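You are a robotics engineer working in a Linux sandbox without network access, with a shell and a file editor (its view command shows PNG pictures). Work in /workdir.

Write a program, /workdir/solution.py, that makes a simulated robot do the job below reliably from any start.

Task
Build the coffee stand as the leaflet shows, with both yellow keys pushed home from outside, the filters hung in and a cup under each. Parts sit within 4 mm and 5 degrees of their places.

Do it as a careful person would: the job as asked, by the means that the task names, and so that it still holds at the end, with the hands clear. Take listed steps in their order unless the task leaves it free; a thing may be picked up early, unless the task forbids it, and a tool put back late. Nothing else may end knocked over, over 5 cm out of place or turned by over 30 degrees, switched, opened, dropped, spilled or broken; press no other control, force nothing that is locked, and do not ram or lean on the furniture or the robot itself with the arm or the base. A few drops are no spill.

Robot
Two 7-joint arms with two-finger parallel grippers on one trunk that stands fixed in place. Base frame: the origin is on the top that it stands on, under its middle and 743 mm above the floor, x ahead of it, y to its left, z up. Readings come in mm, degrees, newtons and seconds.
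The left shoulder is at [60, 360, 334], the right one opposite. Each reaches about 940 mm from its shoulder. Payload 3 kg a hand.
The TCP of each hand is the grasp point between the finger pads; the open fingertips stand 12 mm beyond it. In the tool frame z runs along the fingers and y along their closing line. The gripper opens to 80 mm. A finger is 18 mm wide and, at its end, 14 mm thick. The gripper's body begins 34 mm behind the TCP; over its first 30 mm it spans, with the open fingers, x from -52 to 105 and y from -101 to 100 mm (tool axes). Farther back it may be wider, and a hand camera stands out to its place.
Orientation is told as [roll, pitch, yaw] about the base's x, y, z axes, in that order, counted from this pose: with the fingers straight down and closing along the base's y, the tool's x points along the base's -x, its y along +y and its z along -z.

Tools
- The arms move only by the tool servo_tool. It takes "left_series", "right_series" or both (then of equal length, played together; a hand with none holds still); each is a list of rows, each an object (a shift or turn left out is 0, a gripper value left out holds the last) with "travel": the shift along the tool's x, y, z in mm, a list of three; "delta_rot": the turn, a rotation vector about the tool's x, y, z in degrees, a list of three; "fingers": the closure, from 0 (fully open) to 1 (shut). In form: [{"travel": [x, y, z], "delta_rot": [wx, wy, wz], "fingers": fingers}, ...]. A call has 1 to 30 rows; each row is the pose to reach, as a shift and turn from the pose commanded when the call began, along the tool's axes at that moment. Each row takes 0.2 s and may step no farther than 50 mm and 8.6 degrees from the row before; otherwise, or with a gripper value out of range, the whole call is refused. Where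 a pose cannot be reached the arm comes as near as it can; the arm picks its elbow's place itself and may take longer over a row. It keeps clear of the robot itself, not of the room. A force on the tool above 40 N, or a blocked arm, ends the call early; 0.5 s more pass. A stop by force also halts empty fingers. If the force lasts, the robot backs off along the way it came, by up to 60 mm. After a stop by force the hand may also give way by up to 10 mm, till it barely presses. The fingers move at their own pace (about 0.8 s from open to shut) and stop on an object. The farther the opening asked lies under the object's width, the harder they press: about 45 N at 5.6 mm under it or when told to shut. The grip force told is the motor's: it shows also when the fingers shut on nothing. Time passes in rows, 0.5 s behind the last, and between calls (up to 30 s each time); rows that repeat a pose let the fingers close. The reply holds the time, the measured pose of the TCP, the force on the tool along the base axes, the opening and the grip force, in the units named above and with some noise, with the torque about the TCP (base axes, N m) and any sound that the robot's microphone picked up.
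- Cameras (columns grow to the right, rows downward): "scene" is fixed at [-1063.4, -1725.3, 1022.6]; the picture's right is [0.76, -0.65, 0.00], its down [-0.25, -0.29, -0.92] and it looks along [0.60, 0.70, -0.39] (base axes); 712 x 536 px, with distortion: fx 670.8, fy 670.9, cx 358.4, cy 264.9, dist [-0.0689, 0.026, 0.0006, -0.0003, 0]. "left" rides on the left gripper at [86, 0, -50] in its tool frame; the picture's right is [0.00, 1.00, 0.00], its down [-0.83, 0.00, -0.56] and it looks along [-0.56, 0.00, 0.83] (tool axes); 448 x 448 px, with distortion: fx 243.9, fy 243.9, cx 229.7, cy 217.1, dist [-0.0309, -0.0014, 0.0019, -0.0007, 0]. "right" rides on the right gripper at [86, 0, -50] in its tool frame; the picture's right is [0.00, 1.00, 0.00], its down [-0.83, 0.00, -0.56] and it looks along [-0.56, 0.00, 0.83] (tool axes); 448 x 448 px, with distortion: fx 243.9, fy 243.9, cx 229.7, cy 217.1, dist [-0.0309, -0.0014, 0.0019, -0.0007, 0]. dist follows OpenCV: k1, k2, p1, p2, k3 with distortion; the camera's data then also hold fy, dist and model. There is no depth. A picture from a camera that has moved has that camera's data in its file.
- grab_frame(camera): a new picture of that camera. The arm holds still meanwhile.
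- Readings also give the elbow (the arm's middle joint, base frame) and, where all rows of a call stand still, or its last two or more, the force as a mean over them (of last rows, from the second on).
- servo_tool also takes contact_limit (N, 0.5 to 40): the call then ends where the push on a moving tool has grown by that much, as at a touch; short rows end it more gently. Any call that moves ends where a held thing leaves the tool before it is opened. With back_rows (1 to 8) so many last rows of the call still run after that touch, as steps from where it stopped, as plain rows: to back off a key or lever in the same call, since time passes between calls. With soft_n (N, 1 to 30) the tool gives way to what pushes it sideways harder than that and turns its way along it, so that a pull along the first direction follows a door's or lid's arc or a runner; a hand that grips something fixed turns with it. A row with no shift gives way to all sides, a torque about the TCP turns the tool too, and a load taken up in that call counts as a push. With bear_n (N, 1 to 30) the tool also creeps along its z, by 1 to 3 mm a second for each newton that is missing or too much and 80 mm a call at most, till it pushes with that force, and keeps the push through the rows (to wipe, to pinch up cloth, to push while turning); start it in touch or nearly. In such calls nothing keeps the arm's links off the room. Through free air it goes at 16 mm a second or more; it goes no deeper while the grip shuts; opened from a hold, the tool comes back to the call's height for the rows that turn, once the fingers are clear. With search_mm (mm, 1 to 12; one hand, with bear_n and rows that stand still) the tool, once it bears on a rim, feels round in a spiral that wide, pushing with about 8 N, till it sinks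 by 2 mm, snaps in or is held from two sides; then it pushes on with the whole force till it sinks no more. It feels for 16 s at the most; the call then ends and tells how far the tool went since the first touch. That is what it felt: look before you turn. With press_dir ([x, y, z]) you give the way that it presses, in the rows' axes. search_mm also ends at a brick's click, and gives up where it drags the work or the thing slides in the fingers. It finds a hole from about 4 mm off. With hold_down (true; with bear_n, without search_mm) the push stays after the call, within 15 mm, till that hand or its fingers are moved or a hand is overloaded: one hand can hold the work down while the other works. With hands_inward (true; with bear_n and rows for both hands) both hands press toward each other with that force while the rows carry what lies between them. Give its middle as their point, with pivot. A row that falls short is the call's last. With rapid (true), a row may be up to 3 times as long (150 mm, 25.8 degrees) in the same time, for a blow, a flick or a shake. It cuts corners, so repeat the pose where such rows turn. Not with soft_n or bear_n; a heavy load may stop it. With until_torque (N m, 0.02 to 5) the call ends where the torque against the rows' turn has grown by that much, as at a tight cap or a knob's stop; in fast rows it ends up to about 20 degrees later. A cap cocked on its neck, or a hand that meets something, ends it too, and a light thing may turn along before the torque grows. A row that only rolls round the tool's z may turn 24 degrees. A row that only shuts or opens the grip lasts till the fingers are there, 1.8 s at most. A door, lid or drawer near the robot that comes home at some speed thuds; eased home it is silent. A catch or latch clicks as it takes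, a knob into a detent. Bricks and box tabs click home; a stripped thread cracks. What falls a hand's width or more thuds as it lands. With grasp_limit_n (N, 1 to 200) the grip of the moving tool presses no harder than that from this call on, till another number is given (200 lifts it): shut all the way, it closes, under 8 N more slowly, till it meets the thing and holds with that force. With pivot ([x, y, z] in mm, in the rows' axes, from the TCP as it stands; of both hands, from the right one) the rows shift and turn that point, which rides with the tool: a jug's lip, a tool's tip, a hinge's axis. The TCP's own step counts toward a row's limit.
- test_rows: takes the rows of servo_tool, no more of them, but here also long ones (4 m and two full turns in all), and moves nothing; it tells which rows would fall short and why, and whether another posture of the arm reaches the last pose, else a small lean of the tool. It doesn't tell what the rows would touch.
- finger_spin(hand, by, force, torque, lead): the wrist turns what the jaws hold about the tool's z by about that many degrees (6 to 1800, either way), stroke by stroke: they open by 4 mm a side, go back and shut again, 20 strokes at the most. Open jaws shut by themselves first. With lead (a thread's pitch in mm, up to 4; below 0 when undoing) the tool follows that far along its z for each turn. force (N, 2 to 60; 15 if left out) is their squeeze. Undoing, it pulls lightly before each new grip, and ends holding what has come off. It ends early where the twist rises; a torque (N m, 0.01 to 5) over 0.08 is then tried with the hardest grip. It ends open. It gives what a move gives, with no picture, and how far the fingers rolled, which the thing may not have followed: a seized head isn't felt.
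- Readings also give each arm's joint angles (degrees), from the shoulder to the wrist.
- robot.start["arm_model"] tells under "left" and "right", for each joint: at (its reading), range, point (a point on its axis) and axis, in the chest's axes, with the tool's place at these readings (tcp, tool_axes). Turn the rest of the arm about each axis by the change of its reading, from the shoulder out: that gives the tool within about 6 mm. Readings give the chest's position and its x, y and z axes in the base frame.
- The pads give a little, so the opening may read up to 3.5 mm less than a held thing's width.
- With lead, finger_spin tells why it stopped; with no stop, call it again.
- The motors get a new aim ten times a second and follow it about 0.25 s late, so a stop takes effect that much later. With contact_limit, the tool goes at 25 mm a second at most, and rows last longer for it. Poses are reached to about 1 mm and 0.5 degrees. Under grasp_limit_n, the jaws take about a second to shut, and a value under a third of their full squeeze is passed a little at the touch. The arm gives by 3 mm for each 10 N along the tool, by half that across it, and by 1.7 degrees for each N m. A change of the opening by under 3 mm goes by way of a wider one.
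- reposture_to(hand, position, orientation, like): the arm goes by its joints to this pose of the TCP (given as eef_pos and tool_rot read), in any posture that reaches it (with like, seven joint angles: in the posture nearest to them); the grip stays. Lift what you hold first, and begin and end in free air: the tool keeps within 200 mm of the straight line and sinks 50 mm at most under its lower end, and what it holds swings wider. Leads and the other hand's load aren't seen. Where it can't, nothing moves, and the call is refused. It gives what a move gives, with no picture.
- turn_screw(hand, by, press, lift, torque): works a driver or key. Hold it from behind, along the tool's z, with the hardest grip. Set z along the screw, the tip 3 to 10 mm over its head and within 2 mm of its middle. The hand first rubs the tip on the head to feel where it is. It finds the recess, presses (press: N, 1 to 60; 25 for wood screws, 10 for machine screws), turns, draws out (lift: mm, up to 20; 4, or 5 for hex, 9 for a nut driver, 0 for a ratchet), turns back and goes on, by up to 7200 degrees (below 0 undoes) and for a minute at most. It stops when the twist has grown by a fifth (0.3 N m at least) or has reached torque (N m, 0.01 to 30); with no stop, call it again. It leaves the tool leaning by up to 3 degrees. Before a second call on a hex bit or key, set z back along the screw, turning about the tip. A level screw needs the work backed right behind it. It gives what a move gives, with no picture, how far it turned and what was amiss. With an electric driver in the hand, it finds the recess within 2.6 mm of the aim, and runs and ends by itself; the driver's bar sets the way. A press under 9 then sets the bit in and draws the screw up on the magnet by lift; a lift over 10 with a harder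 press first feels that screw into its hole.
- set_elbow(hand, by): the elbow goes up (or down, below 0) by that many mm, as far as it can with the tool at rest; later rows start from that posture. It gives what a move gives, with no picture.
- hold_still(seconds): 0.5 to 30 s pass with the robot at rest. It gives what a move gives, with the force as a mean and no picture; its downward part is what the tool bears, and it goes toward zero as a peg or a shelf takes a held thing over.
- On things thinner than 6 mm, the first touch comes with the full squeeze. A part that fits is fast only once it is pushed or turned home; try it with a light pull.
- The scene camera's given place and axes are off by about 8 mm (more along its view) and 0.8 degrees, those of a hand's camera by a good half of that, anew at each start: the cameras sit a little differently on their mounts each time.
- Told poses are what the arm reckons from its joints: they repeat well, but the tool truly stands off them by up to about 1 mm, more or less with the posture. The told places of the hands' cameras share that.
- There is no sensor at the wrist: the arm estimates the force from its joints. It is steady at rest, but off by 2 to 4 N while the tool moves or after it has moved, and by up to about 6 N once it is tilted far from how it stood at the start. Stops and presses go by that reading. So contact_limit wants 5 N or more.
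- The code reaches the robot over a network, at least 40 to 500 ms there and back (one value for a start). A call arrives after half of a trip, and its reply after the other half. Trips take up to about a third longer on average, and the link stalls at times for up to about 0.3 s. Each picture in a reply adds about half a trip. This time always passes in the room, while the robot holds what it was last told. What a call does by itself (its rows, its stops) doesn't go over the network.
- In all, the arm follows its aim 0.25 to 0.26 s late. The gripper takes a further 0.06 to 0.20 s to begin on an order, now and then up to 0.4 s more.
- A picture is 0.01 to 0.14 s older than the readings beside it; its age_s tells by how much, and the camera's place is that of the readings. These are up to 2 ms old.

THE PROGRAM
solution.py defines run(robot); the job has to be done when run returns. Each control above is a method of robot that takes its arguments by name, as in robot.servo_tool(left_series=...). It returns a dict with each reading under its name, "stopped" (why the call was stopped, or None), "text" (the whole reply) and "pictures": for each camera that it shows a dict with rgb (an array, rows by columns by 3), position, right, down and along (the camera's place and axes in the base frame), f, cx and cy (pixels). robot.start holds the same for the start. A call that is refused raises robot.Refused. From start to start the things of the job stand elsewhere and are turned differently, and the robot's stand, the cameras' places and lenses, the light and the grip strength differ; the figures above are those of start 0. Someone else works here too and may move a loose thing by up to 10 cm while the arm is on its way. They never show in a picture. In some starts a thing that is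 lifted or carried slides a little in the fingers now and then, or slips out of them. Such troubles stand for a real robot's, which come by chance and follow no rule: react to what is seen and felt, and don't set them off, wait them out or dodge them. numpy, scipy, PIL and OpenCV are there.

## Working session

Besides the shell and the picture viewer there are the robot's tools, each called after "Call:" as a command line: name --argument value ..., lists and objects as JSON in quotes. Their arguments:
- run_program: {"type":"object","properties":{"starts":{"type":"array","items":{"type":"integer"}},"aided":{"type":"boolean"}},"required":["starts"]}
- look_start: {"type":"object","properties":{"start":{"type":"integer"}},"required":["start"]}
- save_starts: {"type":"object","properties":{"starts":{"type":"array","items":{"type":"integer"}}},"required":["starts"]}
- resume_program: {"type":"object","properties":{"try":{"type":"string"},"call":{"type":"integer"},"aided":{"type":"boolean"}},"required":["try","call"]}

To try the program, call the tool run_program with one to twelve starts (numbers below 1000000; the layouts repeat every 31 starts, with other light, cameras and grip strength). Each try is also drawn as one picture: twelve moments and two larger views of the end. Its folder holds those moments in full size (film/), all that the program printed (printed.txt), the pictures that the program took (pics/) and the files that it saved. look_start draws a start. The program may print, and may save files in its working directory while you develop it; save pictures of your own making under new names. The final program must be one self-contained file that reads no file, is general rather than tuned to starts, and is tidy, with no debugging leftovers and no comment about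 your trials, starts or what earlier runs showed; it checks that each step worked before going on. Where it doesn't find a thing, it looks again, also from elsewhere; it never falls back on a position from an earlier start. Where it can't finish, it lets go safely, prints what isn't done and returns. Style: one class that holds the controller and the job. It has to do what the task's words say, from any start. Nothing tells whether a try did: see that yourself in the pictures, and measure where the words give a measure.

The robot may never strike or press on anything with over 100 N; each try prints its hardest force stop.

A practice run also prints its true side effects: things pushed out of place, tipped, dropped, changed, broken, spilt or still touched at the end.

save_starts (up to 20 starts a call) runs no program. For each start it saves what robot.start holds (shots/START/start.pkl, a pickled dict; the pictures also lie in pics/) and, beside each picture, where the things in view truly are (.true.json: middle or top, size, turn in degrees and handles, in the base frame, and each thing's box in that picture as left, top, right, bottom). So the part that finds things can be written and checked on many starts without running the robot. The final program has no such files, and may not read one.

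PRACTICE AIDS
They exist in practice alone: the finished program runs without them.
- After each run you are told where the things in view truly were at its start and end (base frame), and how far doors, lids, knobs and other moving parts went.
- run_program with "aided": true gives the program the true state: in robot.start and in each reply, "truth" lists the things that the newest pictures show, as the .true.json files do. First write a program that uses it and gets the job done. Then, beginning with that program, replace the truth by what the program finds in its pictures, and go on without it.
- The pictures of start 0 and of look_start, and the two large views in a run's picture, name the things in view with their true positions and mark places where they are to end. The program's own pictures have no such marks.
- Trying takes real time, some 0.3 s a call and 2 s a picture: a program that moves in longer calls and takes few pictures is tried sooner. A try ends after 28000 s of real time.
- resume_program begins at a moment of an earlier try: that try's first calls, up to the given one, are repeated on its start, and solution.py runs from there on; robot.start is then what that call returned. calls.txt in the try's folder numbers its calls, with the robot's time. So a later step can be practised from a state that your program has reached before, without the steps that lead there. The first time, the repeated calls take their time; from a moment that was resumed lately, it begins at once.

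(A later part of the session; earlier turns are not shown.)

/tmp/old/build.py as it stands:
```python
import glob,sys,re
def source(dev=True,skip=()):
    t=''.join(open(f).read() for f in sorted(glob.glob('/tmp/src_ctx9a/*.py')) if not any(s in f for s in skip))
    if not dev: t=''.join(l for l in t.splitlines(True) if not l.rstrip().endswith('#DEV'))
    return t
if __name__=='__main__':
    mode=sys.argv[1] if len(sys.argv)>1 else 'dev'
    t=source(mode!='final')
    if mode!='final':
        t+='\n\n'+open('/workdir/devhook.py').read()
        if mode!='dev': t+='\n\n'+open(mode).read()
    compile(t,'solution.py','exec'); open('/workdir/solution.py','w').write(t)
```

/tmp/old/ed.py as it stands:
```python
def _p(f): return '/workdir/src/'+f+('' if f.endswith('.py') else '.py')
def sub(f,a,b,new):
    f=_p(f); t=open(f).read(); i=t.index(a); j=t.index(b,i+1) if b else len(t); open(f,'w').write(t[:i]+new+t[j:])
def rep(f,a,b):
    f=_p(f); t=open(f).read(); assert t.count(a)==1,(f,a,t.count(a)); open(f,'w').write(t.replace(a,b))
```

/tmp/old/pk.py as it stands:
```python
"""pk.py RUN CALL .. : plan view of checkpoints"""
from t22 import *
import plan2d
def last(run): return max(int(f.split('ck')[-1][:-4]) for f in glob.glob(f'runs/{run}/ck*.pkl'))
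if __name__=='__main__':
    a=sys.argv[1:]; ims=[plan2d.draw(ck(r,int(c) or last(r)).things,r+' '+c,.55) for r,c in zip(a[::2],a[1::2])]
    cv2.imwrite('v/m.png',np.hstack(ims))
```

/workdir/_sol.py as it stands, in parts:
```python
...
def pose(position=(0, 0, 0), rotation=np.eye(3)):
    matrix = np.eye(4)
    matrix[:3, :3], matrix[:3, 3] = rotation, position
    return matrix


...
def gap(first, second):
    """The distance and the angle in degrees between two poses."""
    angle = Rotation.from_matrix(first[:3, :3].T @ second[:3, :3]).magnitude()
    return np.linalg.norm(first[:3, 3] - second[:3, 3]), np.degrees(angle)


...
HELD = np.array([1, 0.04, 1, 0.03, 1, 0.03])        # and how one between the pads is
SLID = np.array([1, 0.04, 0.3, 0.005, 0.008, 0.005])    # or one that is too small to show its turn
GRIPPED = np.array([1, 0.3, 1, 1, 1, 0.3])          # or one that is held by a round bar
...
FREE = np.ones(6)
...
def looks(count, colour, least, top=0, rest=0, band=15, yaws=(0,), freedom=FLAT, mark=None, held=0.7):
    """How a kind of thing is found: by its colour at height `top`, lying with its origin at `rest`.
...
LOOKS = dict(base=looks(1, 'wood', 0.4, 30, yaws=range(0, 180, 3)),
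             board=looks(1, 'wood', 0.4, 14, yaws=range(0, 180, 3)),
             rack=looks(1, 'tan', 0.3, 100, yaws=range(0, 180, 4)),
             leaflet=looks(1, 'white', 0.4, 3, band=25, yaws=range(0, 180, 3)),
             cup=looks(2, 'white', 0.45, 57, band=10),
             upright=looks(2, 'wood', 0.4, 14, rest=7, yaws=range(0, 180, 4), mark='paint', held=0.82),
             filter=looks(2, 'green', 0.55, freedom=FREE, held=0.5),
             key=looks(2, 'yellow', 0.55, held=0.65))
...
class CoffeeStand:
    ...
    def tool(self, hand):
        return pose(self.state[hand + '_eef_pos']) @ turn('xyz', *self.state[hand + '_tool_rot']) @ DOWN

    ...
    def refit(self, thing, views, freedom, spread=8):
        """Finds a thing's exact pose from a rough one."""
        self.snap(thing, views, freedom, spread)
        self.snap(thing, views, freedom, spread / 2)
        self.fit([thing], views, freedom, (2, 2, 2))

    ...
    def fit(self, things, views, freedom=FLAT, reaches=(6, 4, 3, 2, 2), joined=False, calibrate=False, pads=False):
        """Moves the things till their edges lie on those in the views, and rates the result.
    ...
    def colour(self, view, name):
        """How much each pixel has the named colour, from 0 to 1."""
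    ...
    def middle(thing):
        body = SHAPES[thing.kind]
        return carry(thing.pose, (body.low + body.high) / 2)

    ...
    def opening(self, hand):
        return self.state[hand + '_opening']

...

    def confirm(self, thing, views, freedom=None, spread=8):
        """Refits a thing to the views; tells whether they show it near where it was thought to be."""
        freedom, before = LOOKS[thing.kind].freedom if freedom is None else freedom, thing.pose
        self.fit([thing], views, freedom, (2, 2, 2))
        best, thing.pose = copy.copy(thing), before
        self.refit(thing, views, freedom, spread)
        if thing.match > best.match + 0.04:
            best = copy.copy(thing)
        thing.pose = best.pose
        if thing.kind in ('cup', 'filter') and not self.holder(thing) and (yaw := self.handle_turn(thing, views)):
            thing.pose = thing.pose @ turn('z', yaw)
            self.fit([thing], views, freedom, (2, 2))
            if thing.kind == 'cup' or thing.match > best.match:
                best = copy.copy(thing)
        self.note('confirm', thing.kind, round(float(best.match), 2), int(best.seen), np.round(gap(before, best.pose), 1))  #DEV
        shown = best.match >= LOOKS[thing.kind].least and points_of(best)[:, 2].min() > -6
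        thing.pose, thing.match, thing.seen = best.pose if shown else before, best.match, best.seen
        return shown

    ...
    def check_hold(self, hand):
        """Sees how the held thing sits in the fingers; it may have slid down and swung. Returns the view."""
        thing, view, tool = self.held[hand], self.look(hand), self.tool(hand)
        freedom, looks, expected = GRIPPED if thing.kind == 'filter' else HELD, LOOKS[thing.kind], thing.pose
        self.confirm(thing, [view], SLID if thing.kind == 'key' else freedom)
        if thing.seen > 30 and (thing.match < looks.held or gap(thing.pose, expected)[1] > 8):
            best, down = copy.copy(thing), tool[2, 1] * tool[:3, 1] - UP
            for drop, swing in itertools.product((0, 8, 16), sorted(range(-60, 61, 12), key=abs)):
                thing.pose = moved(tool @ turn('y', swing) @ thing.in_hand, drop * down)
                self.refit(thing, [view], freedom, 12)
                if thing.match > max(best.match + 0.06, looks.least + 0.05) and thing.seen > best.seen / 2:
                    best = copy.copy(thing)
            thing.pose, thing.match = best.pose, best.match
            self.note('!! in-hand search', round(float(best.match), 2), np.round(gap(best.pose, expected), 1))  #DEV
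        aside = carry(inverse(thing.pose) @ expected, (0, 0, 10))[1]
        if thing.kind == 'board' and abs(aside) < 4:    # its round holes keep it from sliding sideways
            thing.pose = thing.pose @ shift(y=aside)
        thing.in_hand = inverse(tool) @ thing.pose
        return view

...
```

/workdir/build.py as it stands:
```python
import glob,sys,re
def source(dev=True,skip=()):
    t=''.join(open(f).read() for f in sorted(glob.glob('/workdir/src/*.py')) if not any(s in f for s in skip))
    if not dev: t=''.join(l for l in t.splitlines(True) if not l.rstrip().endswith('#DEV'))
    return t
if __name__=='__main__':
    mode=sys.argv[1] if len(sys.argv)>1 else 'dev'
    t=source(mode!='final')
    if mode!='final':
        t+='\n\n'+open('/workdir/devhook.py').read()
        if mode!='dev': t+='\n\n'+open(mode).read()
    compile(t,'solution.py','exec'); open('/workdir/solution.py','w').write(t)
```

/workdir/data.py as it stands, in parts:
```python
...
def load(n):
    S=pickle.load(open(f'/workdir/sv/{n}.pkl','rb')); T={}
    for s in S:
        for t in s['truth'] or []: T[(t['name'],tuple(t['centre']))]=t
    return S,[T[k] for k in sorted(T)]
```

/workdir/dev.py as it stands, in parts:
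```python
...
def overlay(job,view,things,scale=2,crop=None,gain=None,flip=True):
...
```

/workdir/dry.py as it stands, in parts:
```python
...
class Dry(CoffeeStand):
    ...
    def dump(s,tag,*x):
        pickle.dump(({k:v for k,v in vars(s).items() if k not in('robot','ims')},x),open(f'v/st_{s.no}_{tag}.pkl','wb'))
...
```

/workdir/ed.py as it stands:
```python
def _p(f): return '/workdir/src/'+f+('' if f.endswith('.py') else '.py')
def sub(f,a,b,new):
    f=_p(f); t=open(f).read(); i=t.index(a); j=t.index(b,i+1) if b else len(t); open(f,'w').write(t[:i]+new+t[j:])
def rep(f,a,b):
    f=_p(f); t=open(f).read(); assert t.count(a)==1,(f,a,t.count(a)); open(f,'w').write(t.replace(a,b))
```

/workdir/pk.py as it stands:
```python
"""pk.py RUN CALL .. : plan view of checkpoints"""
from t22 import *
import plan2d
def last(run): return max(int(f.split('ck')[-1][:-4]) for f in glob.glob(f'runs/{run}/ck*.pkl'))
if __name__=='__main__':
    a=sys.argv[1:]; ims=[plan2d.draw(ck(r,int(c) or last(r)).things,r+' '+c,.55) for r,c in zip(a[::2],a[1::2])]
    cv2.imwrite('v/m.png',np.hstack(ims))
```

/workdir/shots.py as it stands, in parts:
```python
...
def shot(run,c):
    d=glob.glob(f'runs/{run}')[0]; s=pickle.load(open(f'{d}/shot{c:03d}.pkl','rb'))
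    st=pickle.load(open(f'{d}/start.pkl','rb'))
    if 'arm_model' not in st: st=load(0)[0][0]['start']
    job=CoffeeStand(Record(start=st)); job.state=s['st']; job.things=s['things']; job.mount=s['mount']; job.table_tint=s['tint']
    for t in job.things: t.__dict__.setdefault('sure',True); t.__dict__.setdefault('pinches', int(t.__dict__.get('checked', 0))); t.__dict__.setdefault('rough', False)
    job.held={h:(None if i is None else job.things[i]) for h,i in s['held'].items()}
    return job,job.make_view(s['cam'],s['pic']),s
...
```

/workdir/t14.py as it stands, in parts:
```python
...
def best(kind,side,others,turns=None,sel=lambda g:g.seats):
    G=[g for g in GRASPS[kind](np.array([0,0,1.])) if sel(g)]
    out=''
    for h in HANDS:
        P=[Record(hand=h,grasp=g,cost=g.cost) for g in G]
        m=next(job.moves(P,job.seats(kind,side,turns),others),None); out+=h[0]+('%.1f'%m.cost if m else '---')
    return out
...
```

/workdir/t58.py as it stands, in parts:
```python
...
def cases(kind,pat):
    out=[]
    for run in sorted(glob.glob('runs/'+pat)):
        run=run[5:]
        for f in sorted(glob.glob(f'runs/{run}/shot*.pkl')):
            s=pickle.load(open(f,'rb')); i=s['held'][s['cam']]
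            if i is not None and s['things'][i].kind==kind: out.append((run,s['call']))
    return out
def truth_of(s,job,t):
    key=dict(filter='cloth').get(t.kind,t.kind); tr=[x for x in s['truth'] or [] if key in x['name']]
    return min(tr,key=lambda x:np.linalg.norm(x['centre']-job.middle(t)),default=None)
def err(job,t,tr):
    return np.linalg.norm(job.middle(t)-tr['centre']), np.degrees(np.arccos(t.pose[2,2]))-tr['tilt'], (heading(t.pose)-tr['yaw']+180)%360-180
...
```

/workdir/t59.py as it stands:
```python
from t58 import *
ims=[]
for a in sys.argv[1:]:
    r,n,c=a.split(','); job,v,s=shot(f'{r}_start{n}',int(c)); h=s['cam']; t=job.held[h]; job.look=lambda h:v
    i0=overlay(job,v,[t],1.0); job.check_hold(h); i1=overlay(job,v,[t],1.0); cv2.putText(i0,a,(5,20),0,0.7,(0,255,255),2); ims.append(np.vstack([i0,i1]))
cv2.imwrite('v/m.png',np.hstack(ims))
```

```bash
cd /workdir && cat > t61.py <<'EOF'
from t58 import *
F=pickle.load(open('v/filterfirst.pkl','rb'))[int(sys.argv[1])::2]; R=[]
for run,c,e in F:
    job,v,s=shot(run,c); h=s['cam']; t=job.held[h]; tr=truth_of(s,job,t); P=t.pose; tool=job.tool(h); row=[(err(job,t,tr),0,0,0)]
    job.fit([t],[v],GRIPPED,(2,2,2)); row.append((err(job,t,tr),t.match,t.seen,gap(t.pose,P)))
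    t.pose=P; job.confirm(t,[v],GRIPPED); row.append((err(job,t,tr),t.match,t.seen,gap(t.pose,P)))
    t.pose=P; job.fit([t],[v],GRIPPED*.3,(6,4,3,2,2)); row.append((err(job,t,tr),t.match,t.seen,gap(t.pose,P)))
    R.append((run,c,job.opening(h),row))
pickle.dump(R,open('v/r%s.pkl'%sys.argv[1],'wb'))
EOF
export OMP_NUM_THREADS=1 OPENBLAS_NUM_THREADS=1; (timeout 500 python3 t61.py 0 & timeout 500 python3 t61.py 1; wait); python3 - <<'EOF'
import pickle,numpy as np
np.set_printoptions(precision=2,suppress=True)
R=pickle.load(open('/workdir/v/r0.pkl','rb'))+pickle.load(open('/workdir/v/r1.pkl','rb'))
for name,sel in (('grip',lambda o:10<o<14),('other',lambda o:not 10<o<14)):
    S=[r for r in R if sel(r[2])]; print(name,len(S))
    for k in range(4):
        E=np.abs([r[3][k][0] for r in S]); print(k,*[np.percentile(E[:,i],[50,80,95]) for i in range(3)], np.percentile([r[3][k][1] for r in S],[5,20,50]))
EOF
```

```text
grip 231
0 [2.32 3.27 4.99] [0.8  1.78 3.9 ] [0.5  1.   1.95] [0. 0. 0.]
1 [2.36 3.59 5.94] [0.69 1.63 3.91] [0.6  1.22 2.03] [0.   0.28 0.4 ]
2 [2.42 3.85 7.17] [0.83 2.   4.62] [0.7  1.85 4.  ] [0.   0.39 0.51]
3 [2.35 3.45 5.36] [0.81 1.8  3.39] [0.71 1.44 2.33] [0.   0.34 0.45]
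other 20
0 [1.83 4.09 7.89] [0.55 0.68 1.22] [0.84 1.72 5.03] [0. 0. 0.]
1 [ 2.13  4.66 12.58] [0.7  1.38 1.97] [0.92 4.07 6.27] [0.24 0.48 0.81]
2 [2.16 4.35 7.  ] [0.45 1.07 1.39] [0.92 2.33 5.26] [0.61 0.76 0.85]
3 [1.79 3.51 7.46] [0.82 1.3  1.66] [0.45 1.29 3.1 ] [0.29 0.5  0.85]
```

```bash
cd /workdir && python3 - <<'EOF'
import pickle,numpy as np
np.set_printoptions(precision=0,suppress=True)
R=pickle.load(open('/workdir/v/r0.pkl','rb'))+pickle.load(open('/workdir/v/r1.pkl','rb'))
for r in sorted(R,key=lambda r:r[3][1][1]-r[3][2][1])[:22]+[r for r in R if r[3][0][0][0]>7]:
    print(r[0],r[1],r[2],*['%s m%.2f n%d |'%(np.array(x[0]),x[1],x[2]) for x in r[3][:3]])
EOF
python3 t59.py 020,31,617 022,73,644 017,54,618 021,53,835
```

```text
021_start46 137 13.2 [ 6. -1. -1.] m0.00 n0 | [ 6. -1. -1.] m0.12 n243 | [ 2.  0. -1.] m0.81 n285 |
020_start42 235 14.7 [4. 1. 2.] m0.00 n0 | [2. 1. 1.] m0.28 n235 | [5. 1. 2.] m0.72 n246 |
020_start46 118 12.6 [ 8.  1. -4.] m0.00 n0 | [10. -0. -3.] m0.16 n242 | [ 1.  2. -0.] m0.59 n282 |
021_start58 474 13.8 [ 3. -0.  1.] m0.00 n0 | [3. 0. 1.] m0.43 n302 | [ 5.  0. -3.] m0.85 n322 |
022_start66 533 13.5 [ 3.  1. -0.] m0.00 n0 | [ 6. -0. -2.] m0.27 n201 | [ 5.  1. -3.] m0.68 n244 |
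021_start47 595 56.1 [ 1. -1.  1.] m0.00 n0 | [ 1. -1.  1.] m0.30 n582 | [ 1. -0. -1.] m0.67 n593 |
022_start80 98 14.7 [ 3. -1.  2.] m0.00 n0 | [ 3. -1.  1.] m0.25 n277 | [4. 0. 1.] m0.61 n287 |
022_start69 467 12.5 [ 4. -2.  1.] m0.00 n0 | [ 3. -2.  1.] m0.35 n128 | [3. 2. 2.] m0.71 n135 |
022_start72 908 12.8 [3. 0. 0.] m0.00 n0 | [4. 1. 0.] m0.23 n95 | [3. 2. 2.] m0.59 n93 |
021_start49 141 13.8 [ 5. -4.  0.] m0.00 n0 | [ 5. -3. -1.] m0.29 n238 | [ 2.  0. -0.] m0.62 n245 |
021_start50 456 12.5 [ 4. -1.  1.] m0.00 n0 | [ 3. -1.  1.] m0.29 n480 | [4. 2. 0.] m0.61 n485 |
022_start80 607 12.6 [ 4. -4.  0.] m0.00 n0 | [ 4. -4.  1.] m0.36 n438 | [ 3.  1. -1.] m0.68 n430 |
021_start53 835 3.9 [26.  2. -9.] m0.00 n0 | [23.  2. -9.] m0.52 n293 | [ 3.  1. -3.] m0.83 n253 |
022_start72 752 12.5 [ 2.  0. -0.] m0.00 n0 | [ 2.  1. -1.] m0.37 n516 | [ 2.  2. -4.] m0.67 n508 |
022_start73 189 14.5 [ 7. -0.  2.] m0.00 n0 | [ 4.  0. -1.] m0.20 n199 | [ 7. -0.  2.] m0.50 n227 |
020_start42 527 12.6 [ 4.  0. -1.] m0.00 n0 | [ 4.  0. -1.] m0.31 n524 | [ 3.  0. -1.] m0.59 n526 |
022_start70 450 12.2 [ 5. -1. -2.] m0.00 n0 | [ 5.  0. -1.] m0.29 n549 | [ 3. -0. -4.] m0.57 n544 |
021_start50 399 12.5 [3. 0. 1.] m0.00 n0 | [3. 1. 1.] m0.32 n498 | [4. 3. 3.] m0.59 n525 |
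021_start46 503 12.6 [ 4. -7. -0.] m0.00 n0 | [ 4. -6.  0.] m0.46 n125 | [4. 1. 5.] m0.73 n93 |
022_start72 1014 12.5 [ 2.  0. -0.] m0.00 n0 | [ 4.  1. -1.] m0.38 n87 | [2. 4. 0.] m0.65 n78 |
022_start66 683 12.5 [2. 0. 1.] m0.00 n0 | [2. 0. 1.] m0.28 n529 | [2. 0. 1.] m0.54 n540 |
022_start66 848 12.5 [ 3.  0. -0.] m0.00 n0 | [ 2.  0. -0.] m0.34 n517 | [ 2.  0. -3.] m0.60 n534 |
020_start46 118 12.6 [ 8.  1. -4.] m0.00 n0 | [10. -0. -3.] m0.16 n242 | [ 1.  2. -0.] m0.59 n282 |
021_start53 173 12.3 [8. 4. 1.] m0.00 n0 | [8. 4. 1.] m0.17 n432 | [8. 4. 1.] m0.40 n447 |
022_start73 644 12.8 [12. -5.  7.] m0.00 n0 | [11. -5.  8.] m0.38 n439 | [12. -5.  7.] m0.45 n444 |
017_start54 618 13.0 [ 8. -4.  0.] m0.00 n0 | [ 15.   3. -10.] m0.48 n18 | [ 8. -4.  0.] m0.48 n18 |
020_start31 617 12.7 [ 28. -14. -18.] m0.00 n0 | [ 28. -13. -19.] m0.39 n394 | [ 28. -14. -18.] m0.46 n411 |
021_start53 835 3.9 [26.  2. -9.] m0.00 n0 | [23.  2. -9.] m0.52 n293 | [ 3.  1. -3.] m0.83 n253 |
```

View /workdir/v/m.png

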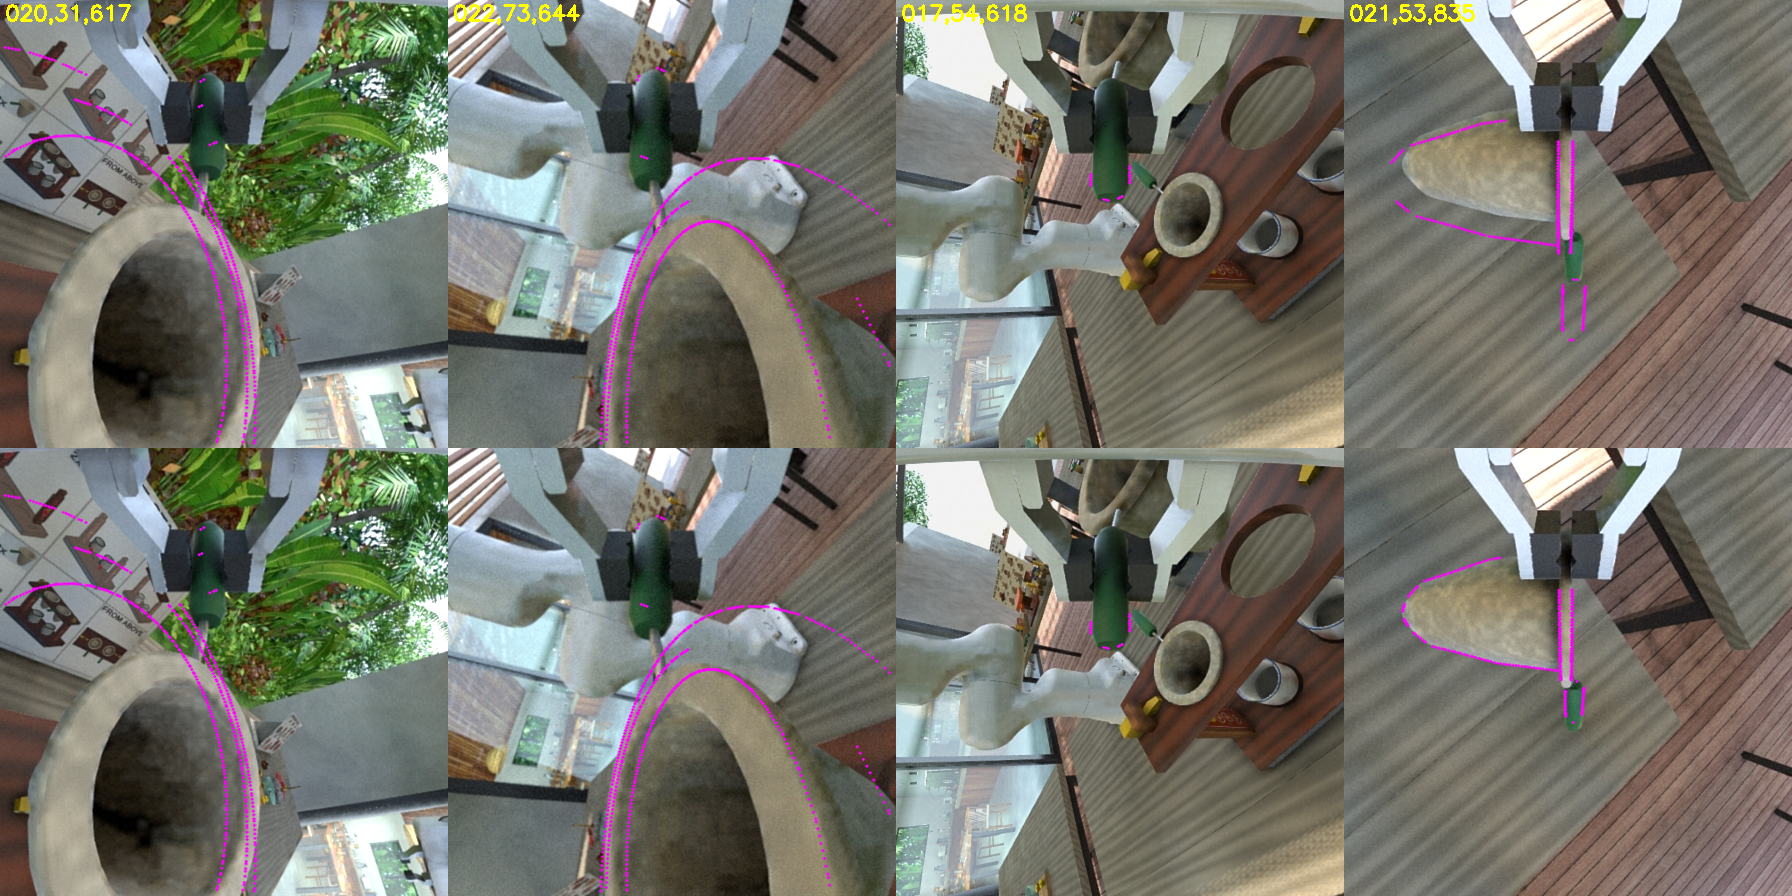

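```bash
cd /workdir && python3 - <<'EOF'
from ed import *
rep('80_look','def confirm(self, thing, views, freedom=None, spread=8):','def confirm(self, thing, views, freedom=None, spread=8, gain=0.04):')
rep('80_look','if thing.match > best.match + 0.04:','if thing.match > best.match + gain:')
rep('85_hands',"""        freedom, looks, expected = GRIPPED if thing.kind == 'filter' else HELD, LOOKS[thing.kind], thing.pose
        self.confirm(thing, [view], SLID if thing.kind == 'key' else freedom)
        if thing.seen > 30 and (thing.match < looks.held or gap(thing.pose, expected)[1] > 8):""",
"""        looks, expected = LOOKS[thing.kind], thing.pose
        if thing.kind == 'filter':      # so near the lens, its round rim fits many poses
            self.confirm(thing, [view], GRIPPED, gain=0.2)
        else:
            self.confirm(thing, [view], SLID if thing.kind == 'key' else HELD)
        if thing.kind != 'filter' and thing.seen > 30 and (thing.match < looks.held or gap(thing.pose, expected)[1] > 8):""")
rep('85_hands',"self.refit(thing, [view], freedom, 12)","self.refit(thing, [view], HELD, 12)")
rep('20_class',"freedom=FREE, held=0.5)","freedom=FREE)")
EOF
python3 build.py dev; cat > t62.py <<'EOF'
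from t58 import *
for kind in sys.argv[1:]:
    n=0
    for run,c in cases(kind,'02[12]_*'):
        job,v,s=shot(run,c); h=s['cam']; t=job.held[h]; tr=truth_of(s,job,t)
        if tr is None: continue
        P=t.pose; d0=np.linalg.norm(job.middle(t)-tr['centre']); job.look=lambda h:v; notes=[]; job.note=lambda *a: notes.append(a)
        job.check_hold(h); d1=np.linalg.norm(job.middle(t)-tr['centre']); n+=1
        if max(d0,d1)>5: print(kind,run[:3],run[9:],c,'before %.0f after %.0f'%(d0,d1),'moved',np.round(gap(P,t.pose)),'tilt',tr['tilt'],'mine %.0f'%np.degrees(np.arccos(t.pose[2,0 if kind=='upright' else 2])),'m %.2f'%t.match,'first %.2f'%notes[0][2],int(t.seen),'S'*(len(notes)>1),'BAD'*int(d1>5),flush=True)
    print(kind,n)
EOF
export OMP_NUM_THREADS=1 OPENBLAS_NUM_THREADS=1; (timeout 550 python3 t62.py key cup > v/a1.txt & timeout 550 python3 t62.py upright board > v/a2.txt; wait); cat v/a1.txt v/a2.txt
```

```text
key 021 36 349 before 9 after 2 moved [ 6. 10.] tilt 0 mine 10 m 0.79 first 0.53 45 S 
key 021 45 453 before 1 after 24 moved [24.  6.] tilt 0 mine 6 m 0.69 first 0.55 97 S BAD
key 021 45 459 before 23 after 23 moved [0. 0.] tilt 6 mine 0 m 0.69 first 0.69 53  BAD
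key 021 45 552 before 1 after 5 moved [5. 0.] tilt 0 mine 0 m 0.68 first 0.68 46  BAD
key 021 49 535 before 1 after 7 moved [5. 0.] tilt 0 mine 0 m 0.71 first 0.71 59  BAD
key 021 53 362 before 18 after 2 moved [12. 30.] tilt 17 mine 30 m 0.77 first 0.40 53 S 
key 021 53 651 before 1 after 13 moved [14.  9.] tilt 0 mine 9 m 0.69 first 0.60 112 S BAD
key 021 53 653 before 13 after 13 moved [1. 0.] tilt 9 mine 0 m 0.69 first 0.69 63  BAD
key 021 53 656 before 14 after 14 moved [0. 0.] tilt 9 mine 0 m 0.00 first 0.00 0  BAD
key 021 55 77 before 1 after 19 moved [13. 34.] tilt 0 mine 33 m 0.75 first 0.61 129 S BAD
key 021 55 83 before 19 after 7 moved [25.  1.] tilt 33 mine 0 m 0.72 first 0.51 207 S BAD
key 021 55 85 before 7 after 7 moved [0. 0.] tilt 33 mine 0 m 0.65 first 0.65 148 S BAD
key 021 55 115 before 1 after 11 moved [20. 43.] tilt 1 mine 44 m 0.75 first 0.55 103 S BAD
key 021 57 184 before 18 after 6 moved [ 9. 35.] tilt 22 mine 35 m 0.71 first 0.41 35 S BAD
key 021 57 197 before 5 after 1 moved [5. 0.] tilt 13 mine 0 m 0.82 first 0.82 118  
key 021 58 120 before 1 after 6 moved [7. 3.] tilt 0 mine 2 m 0.72 first 0.61 49 S BAD
key 022 63 379 before 1 after 8 moved [ 9. 23.] tilt 0 mine 23 m 0.81 first 0.65 109 S BAD
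key 022 63 427 before 0 after 5 moved [5. 0.] tilt 0 mine 0 m 0.74 first 0.74 61  BAD
key 022 63 430 before 5 after 5 moved [0. 0.] tilt 0 mine 0 m 0.69 first 0.69 60  BAD
key 022 63 457 before 1 after 36 moved [31. 85.] tilt 0 mine 85 m 0.77 first 0.61 80 S BAD
key 022 63 460 before 37 after 8 moved [33. 80.] tilt 1 mine 5 m 0.66 first 0.12 213 S BAD
key 022 63 463 before 8 after 5 moved [2. 7.] tilt 5 mine 6 m 0.71 first 0.61 109 S BAD
key 022 63 466 before 5 after 5 moved [0. 0.] tilt 1 mine 0 m 0.68 first 0.68 63  BAD
key 022 65 507 before 0 after 6 moved [6. 1.] tilt 0 mine 1 m 0.68 first 0.61 19 S BAD
key 022 65 510 before 5 after 6 moved [1. 0.] tilt 1 mine 0 m 0.67 first 0.67 59  BAD
key 022 65 583 before 1 after 6 moved [7. 2.] tilt 0 mine 2 m 0.66 first 0.54 105 S BAD
key 022 65 586 before 6 after 5 moved [0. 0.] tilt 3 mine 0 m 0.67 first 0.67 64  BAD
key 022 68 74 before 1 after 6 moved [6. 2.] tilt 1 mine 2 m 0.68 first 0.58 55 S BAD
key 022 73 552 before 1 after 6 moved [5. 1.] tilt 0 mine 0 m 0.69 first 0.69 59  BAD
key 022 73 555 before 6 after 6 moved [0. 0.] tilt 1 mine 0 m 0.68 first 0.68 60  BAD
key 022 80 410 before 2 after 17 moved [16.  2.] tilt 0 mine 1 m 0.67 first 0.59 34 S BAD
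key 022 80 413 before 17 after 32 moved [33. 67.] tilt 1 mine 67 m 0.61 first 0.28 71 S BAD
key 022 80 416 before 32 after 32 moved [0. 0.] tilt 1 mine 67 m 0.21 first 0.21 105 S BAD
key 168
cup 021 58 281 before 1 after 6 moved [5. 2.] tilt 0 mine 2 m 0.77 first 0.77 244  BAD
cup 022 62 351 before 1 after 7 moved [6. 2.] tilt 1 mine 2 m 0.80 first 0.80 199  BAD
cup 022 62 354 before 6 after 6 moved [0. 0.] tilt 2 mine 0 m 0.80 first 0.80 195  BAD
cup 127
upright 021 50 192 before 5 after 2 moved [33. 15.] tilt 13 mine 15 m 0.91 first 0.49 449 S 
upright 021 53 231 before 8 after 12 moved [9. 5.] tilt 95 mine 95 m 0.84 first 0.57 218 S BAD
upright 021 53 233 before 13 after 13 moved [0. 0.] tilt 90 mine 90 m 0.85 first 0.85 531  BAD
upright 021 55 284 before 42 after 44 moved [9. 5.] tilt 64 mine 85 m 0.71 first 0.71 338 S BAD
upright 021 61 210 before 5 after 0 moved [26. 10.] tilt 10 mine 10 m 0.94 first 0.94 380 S 
upright 022 62 247 before 43 after 32 moved [27.  8.] tilt 65 mine 82 m 0.85 first 0.85 327 S BAD
upright 022 65 265 before 24 after 4 moved [84. 28.] tilt 68 mine 61 m 0.69 first 0.53 331 S 
upright 022 69 219 before 11 after 1 moved [12.  0.] tilt 0 mine 0 m 0.94 first 0.66 367 S 
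upright 022 70 159 before 10 after 1 moved [34. 13.] tilt 12 mine 13 m 0.92 first 0.92 384 S 
upright 022 72 171 before 15 after 1 moved [32.  9.] tilt 81 mine 81 m 0.92 first 0.92 140 S 
upright 022 80 190 before 26 after 1 moved [73. 24.] tilt 66 mine 66 m 0.91 first 0.77 324 S 
upright 022 80 234 before 8 after 1 moved [7. 1.] tilt 1 mine 1 m 0.94 first 0.64 188 S 
upright 111
board 021 36 78 before 7 after 2 moved [8. 0.] tilt 0 mine 0 m 0.83 first 0.83 338  
board 021 57 436 before 9 after 1 moved [9. 1.] tilt 0 mine 1 m 0.76 first 0.66 298 S 
board 022 80 48 before 7 after 2 moved [8. 0.] tilt 0 mine 0 m 0.86 first 0.86 340  
board 68
```

```bash
cd /workdir && cat > t63.py <<'EOF'
from t58 import *
ims=[]
for a in sys.argv[1:]:
    r,n,c=a.split(','); job,v,s=shot(f'{r}_start{n}',int(c)); h=s['cam']; t=job.held[h]; job.look=lambda h:v
    cr=lambda im: im[:560,250:650]
    i0=cr(overlay(job,v,[t],2.0)); job.check_hold(h); i1=cr(overlay(job,v,[t],2.0)); i0=i0.copy(); cv2.putText(i0,a,(5,20),0,0.7,(0,255,255),2)
    y=cv2.resize((job.colour(v,'yellow')*255).astype(np.uint8),None,fx=2,fy=2); y=cr(np.dstack([y]*3))
    ims.append(np.vstack([i0,i1,y]))
cv2.imwrite('v/m.png',cv2.resize(np.hstack(ims),None,fx=.68,fy=.68,interpolation=cv2.INTER_AREA))
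EOF
python3 t63.py 021,45,453 021,55,77 022,63,457 022,73,552 021,36,349 021,53,362 021,57,184
```

```text
(no output)
```

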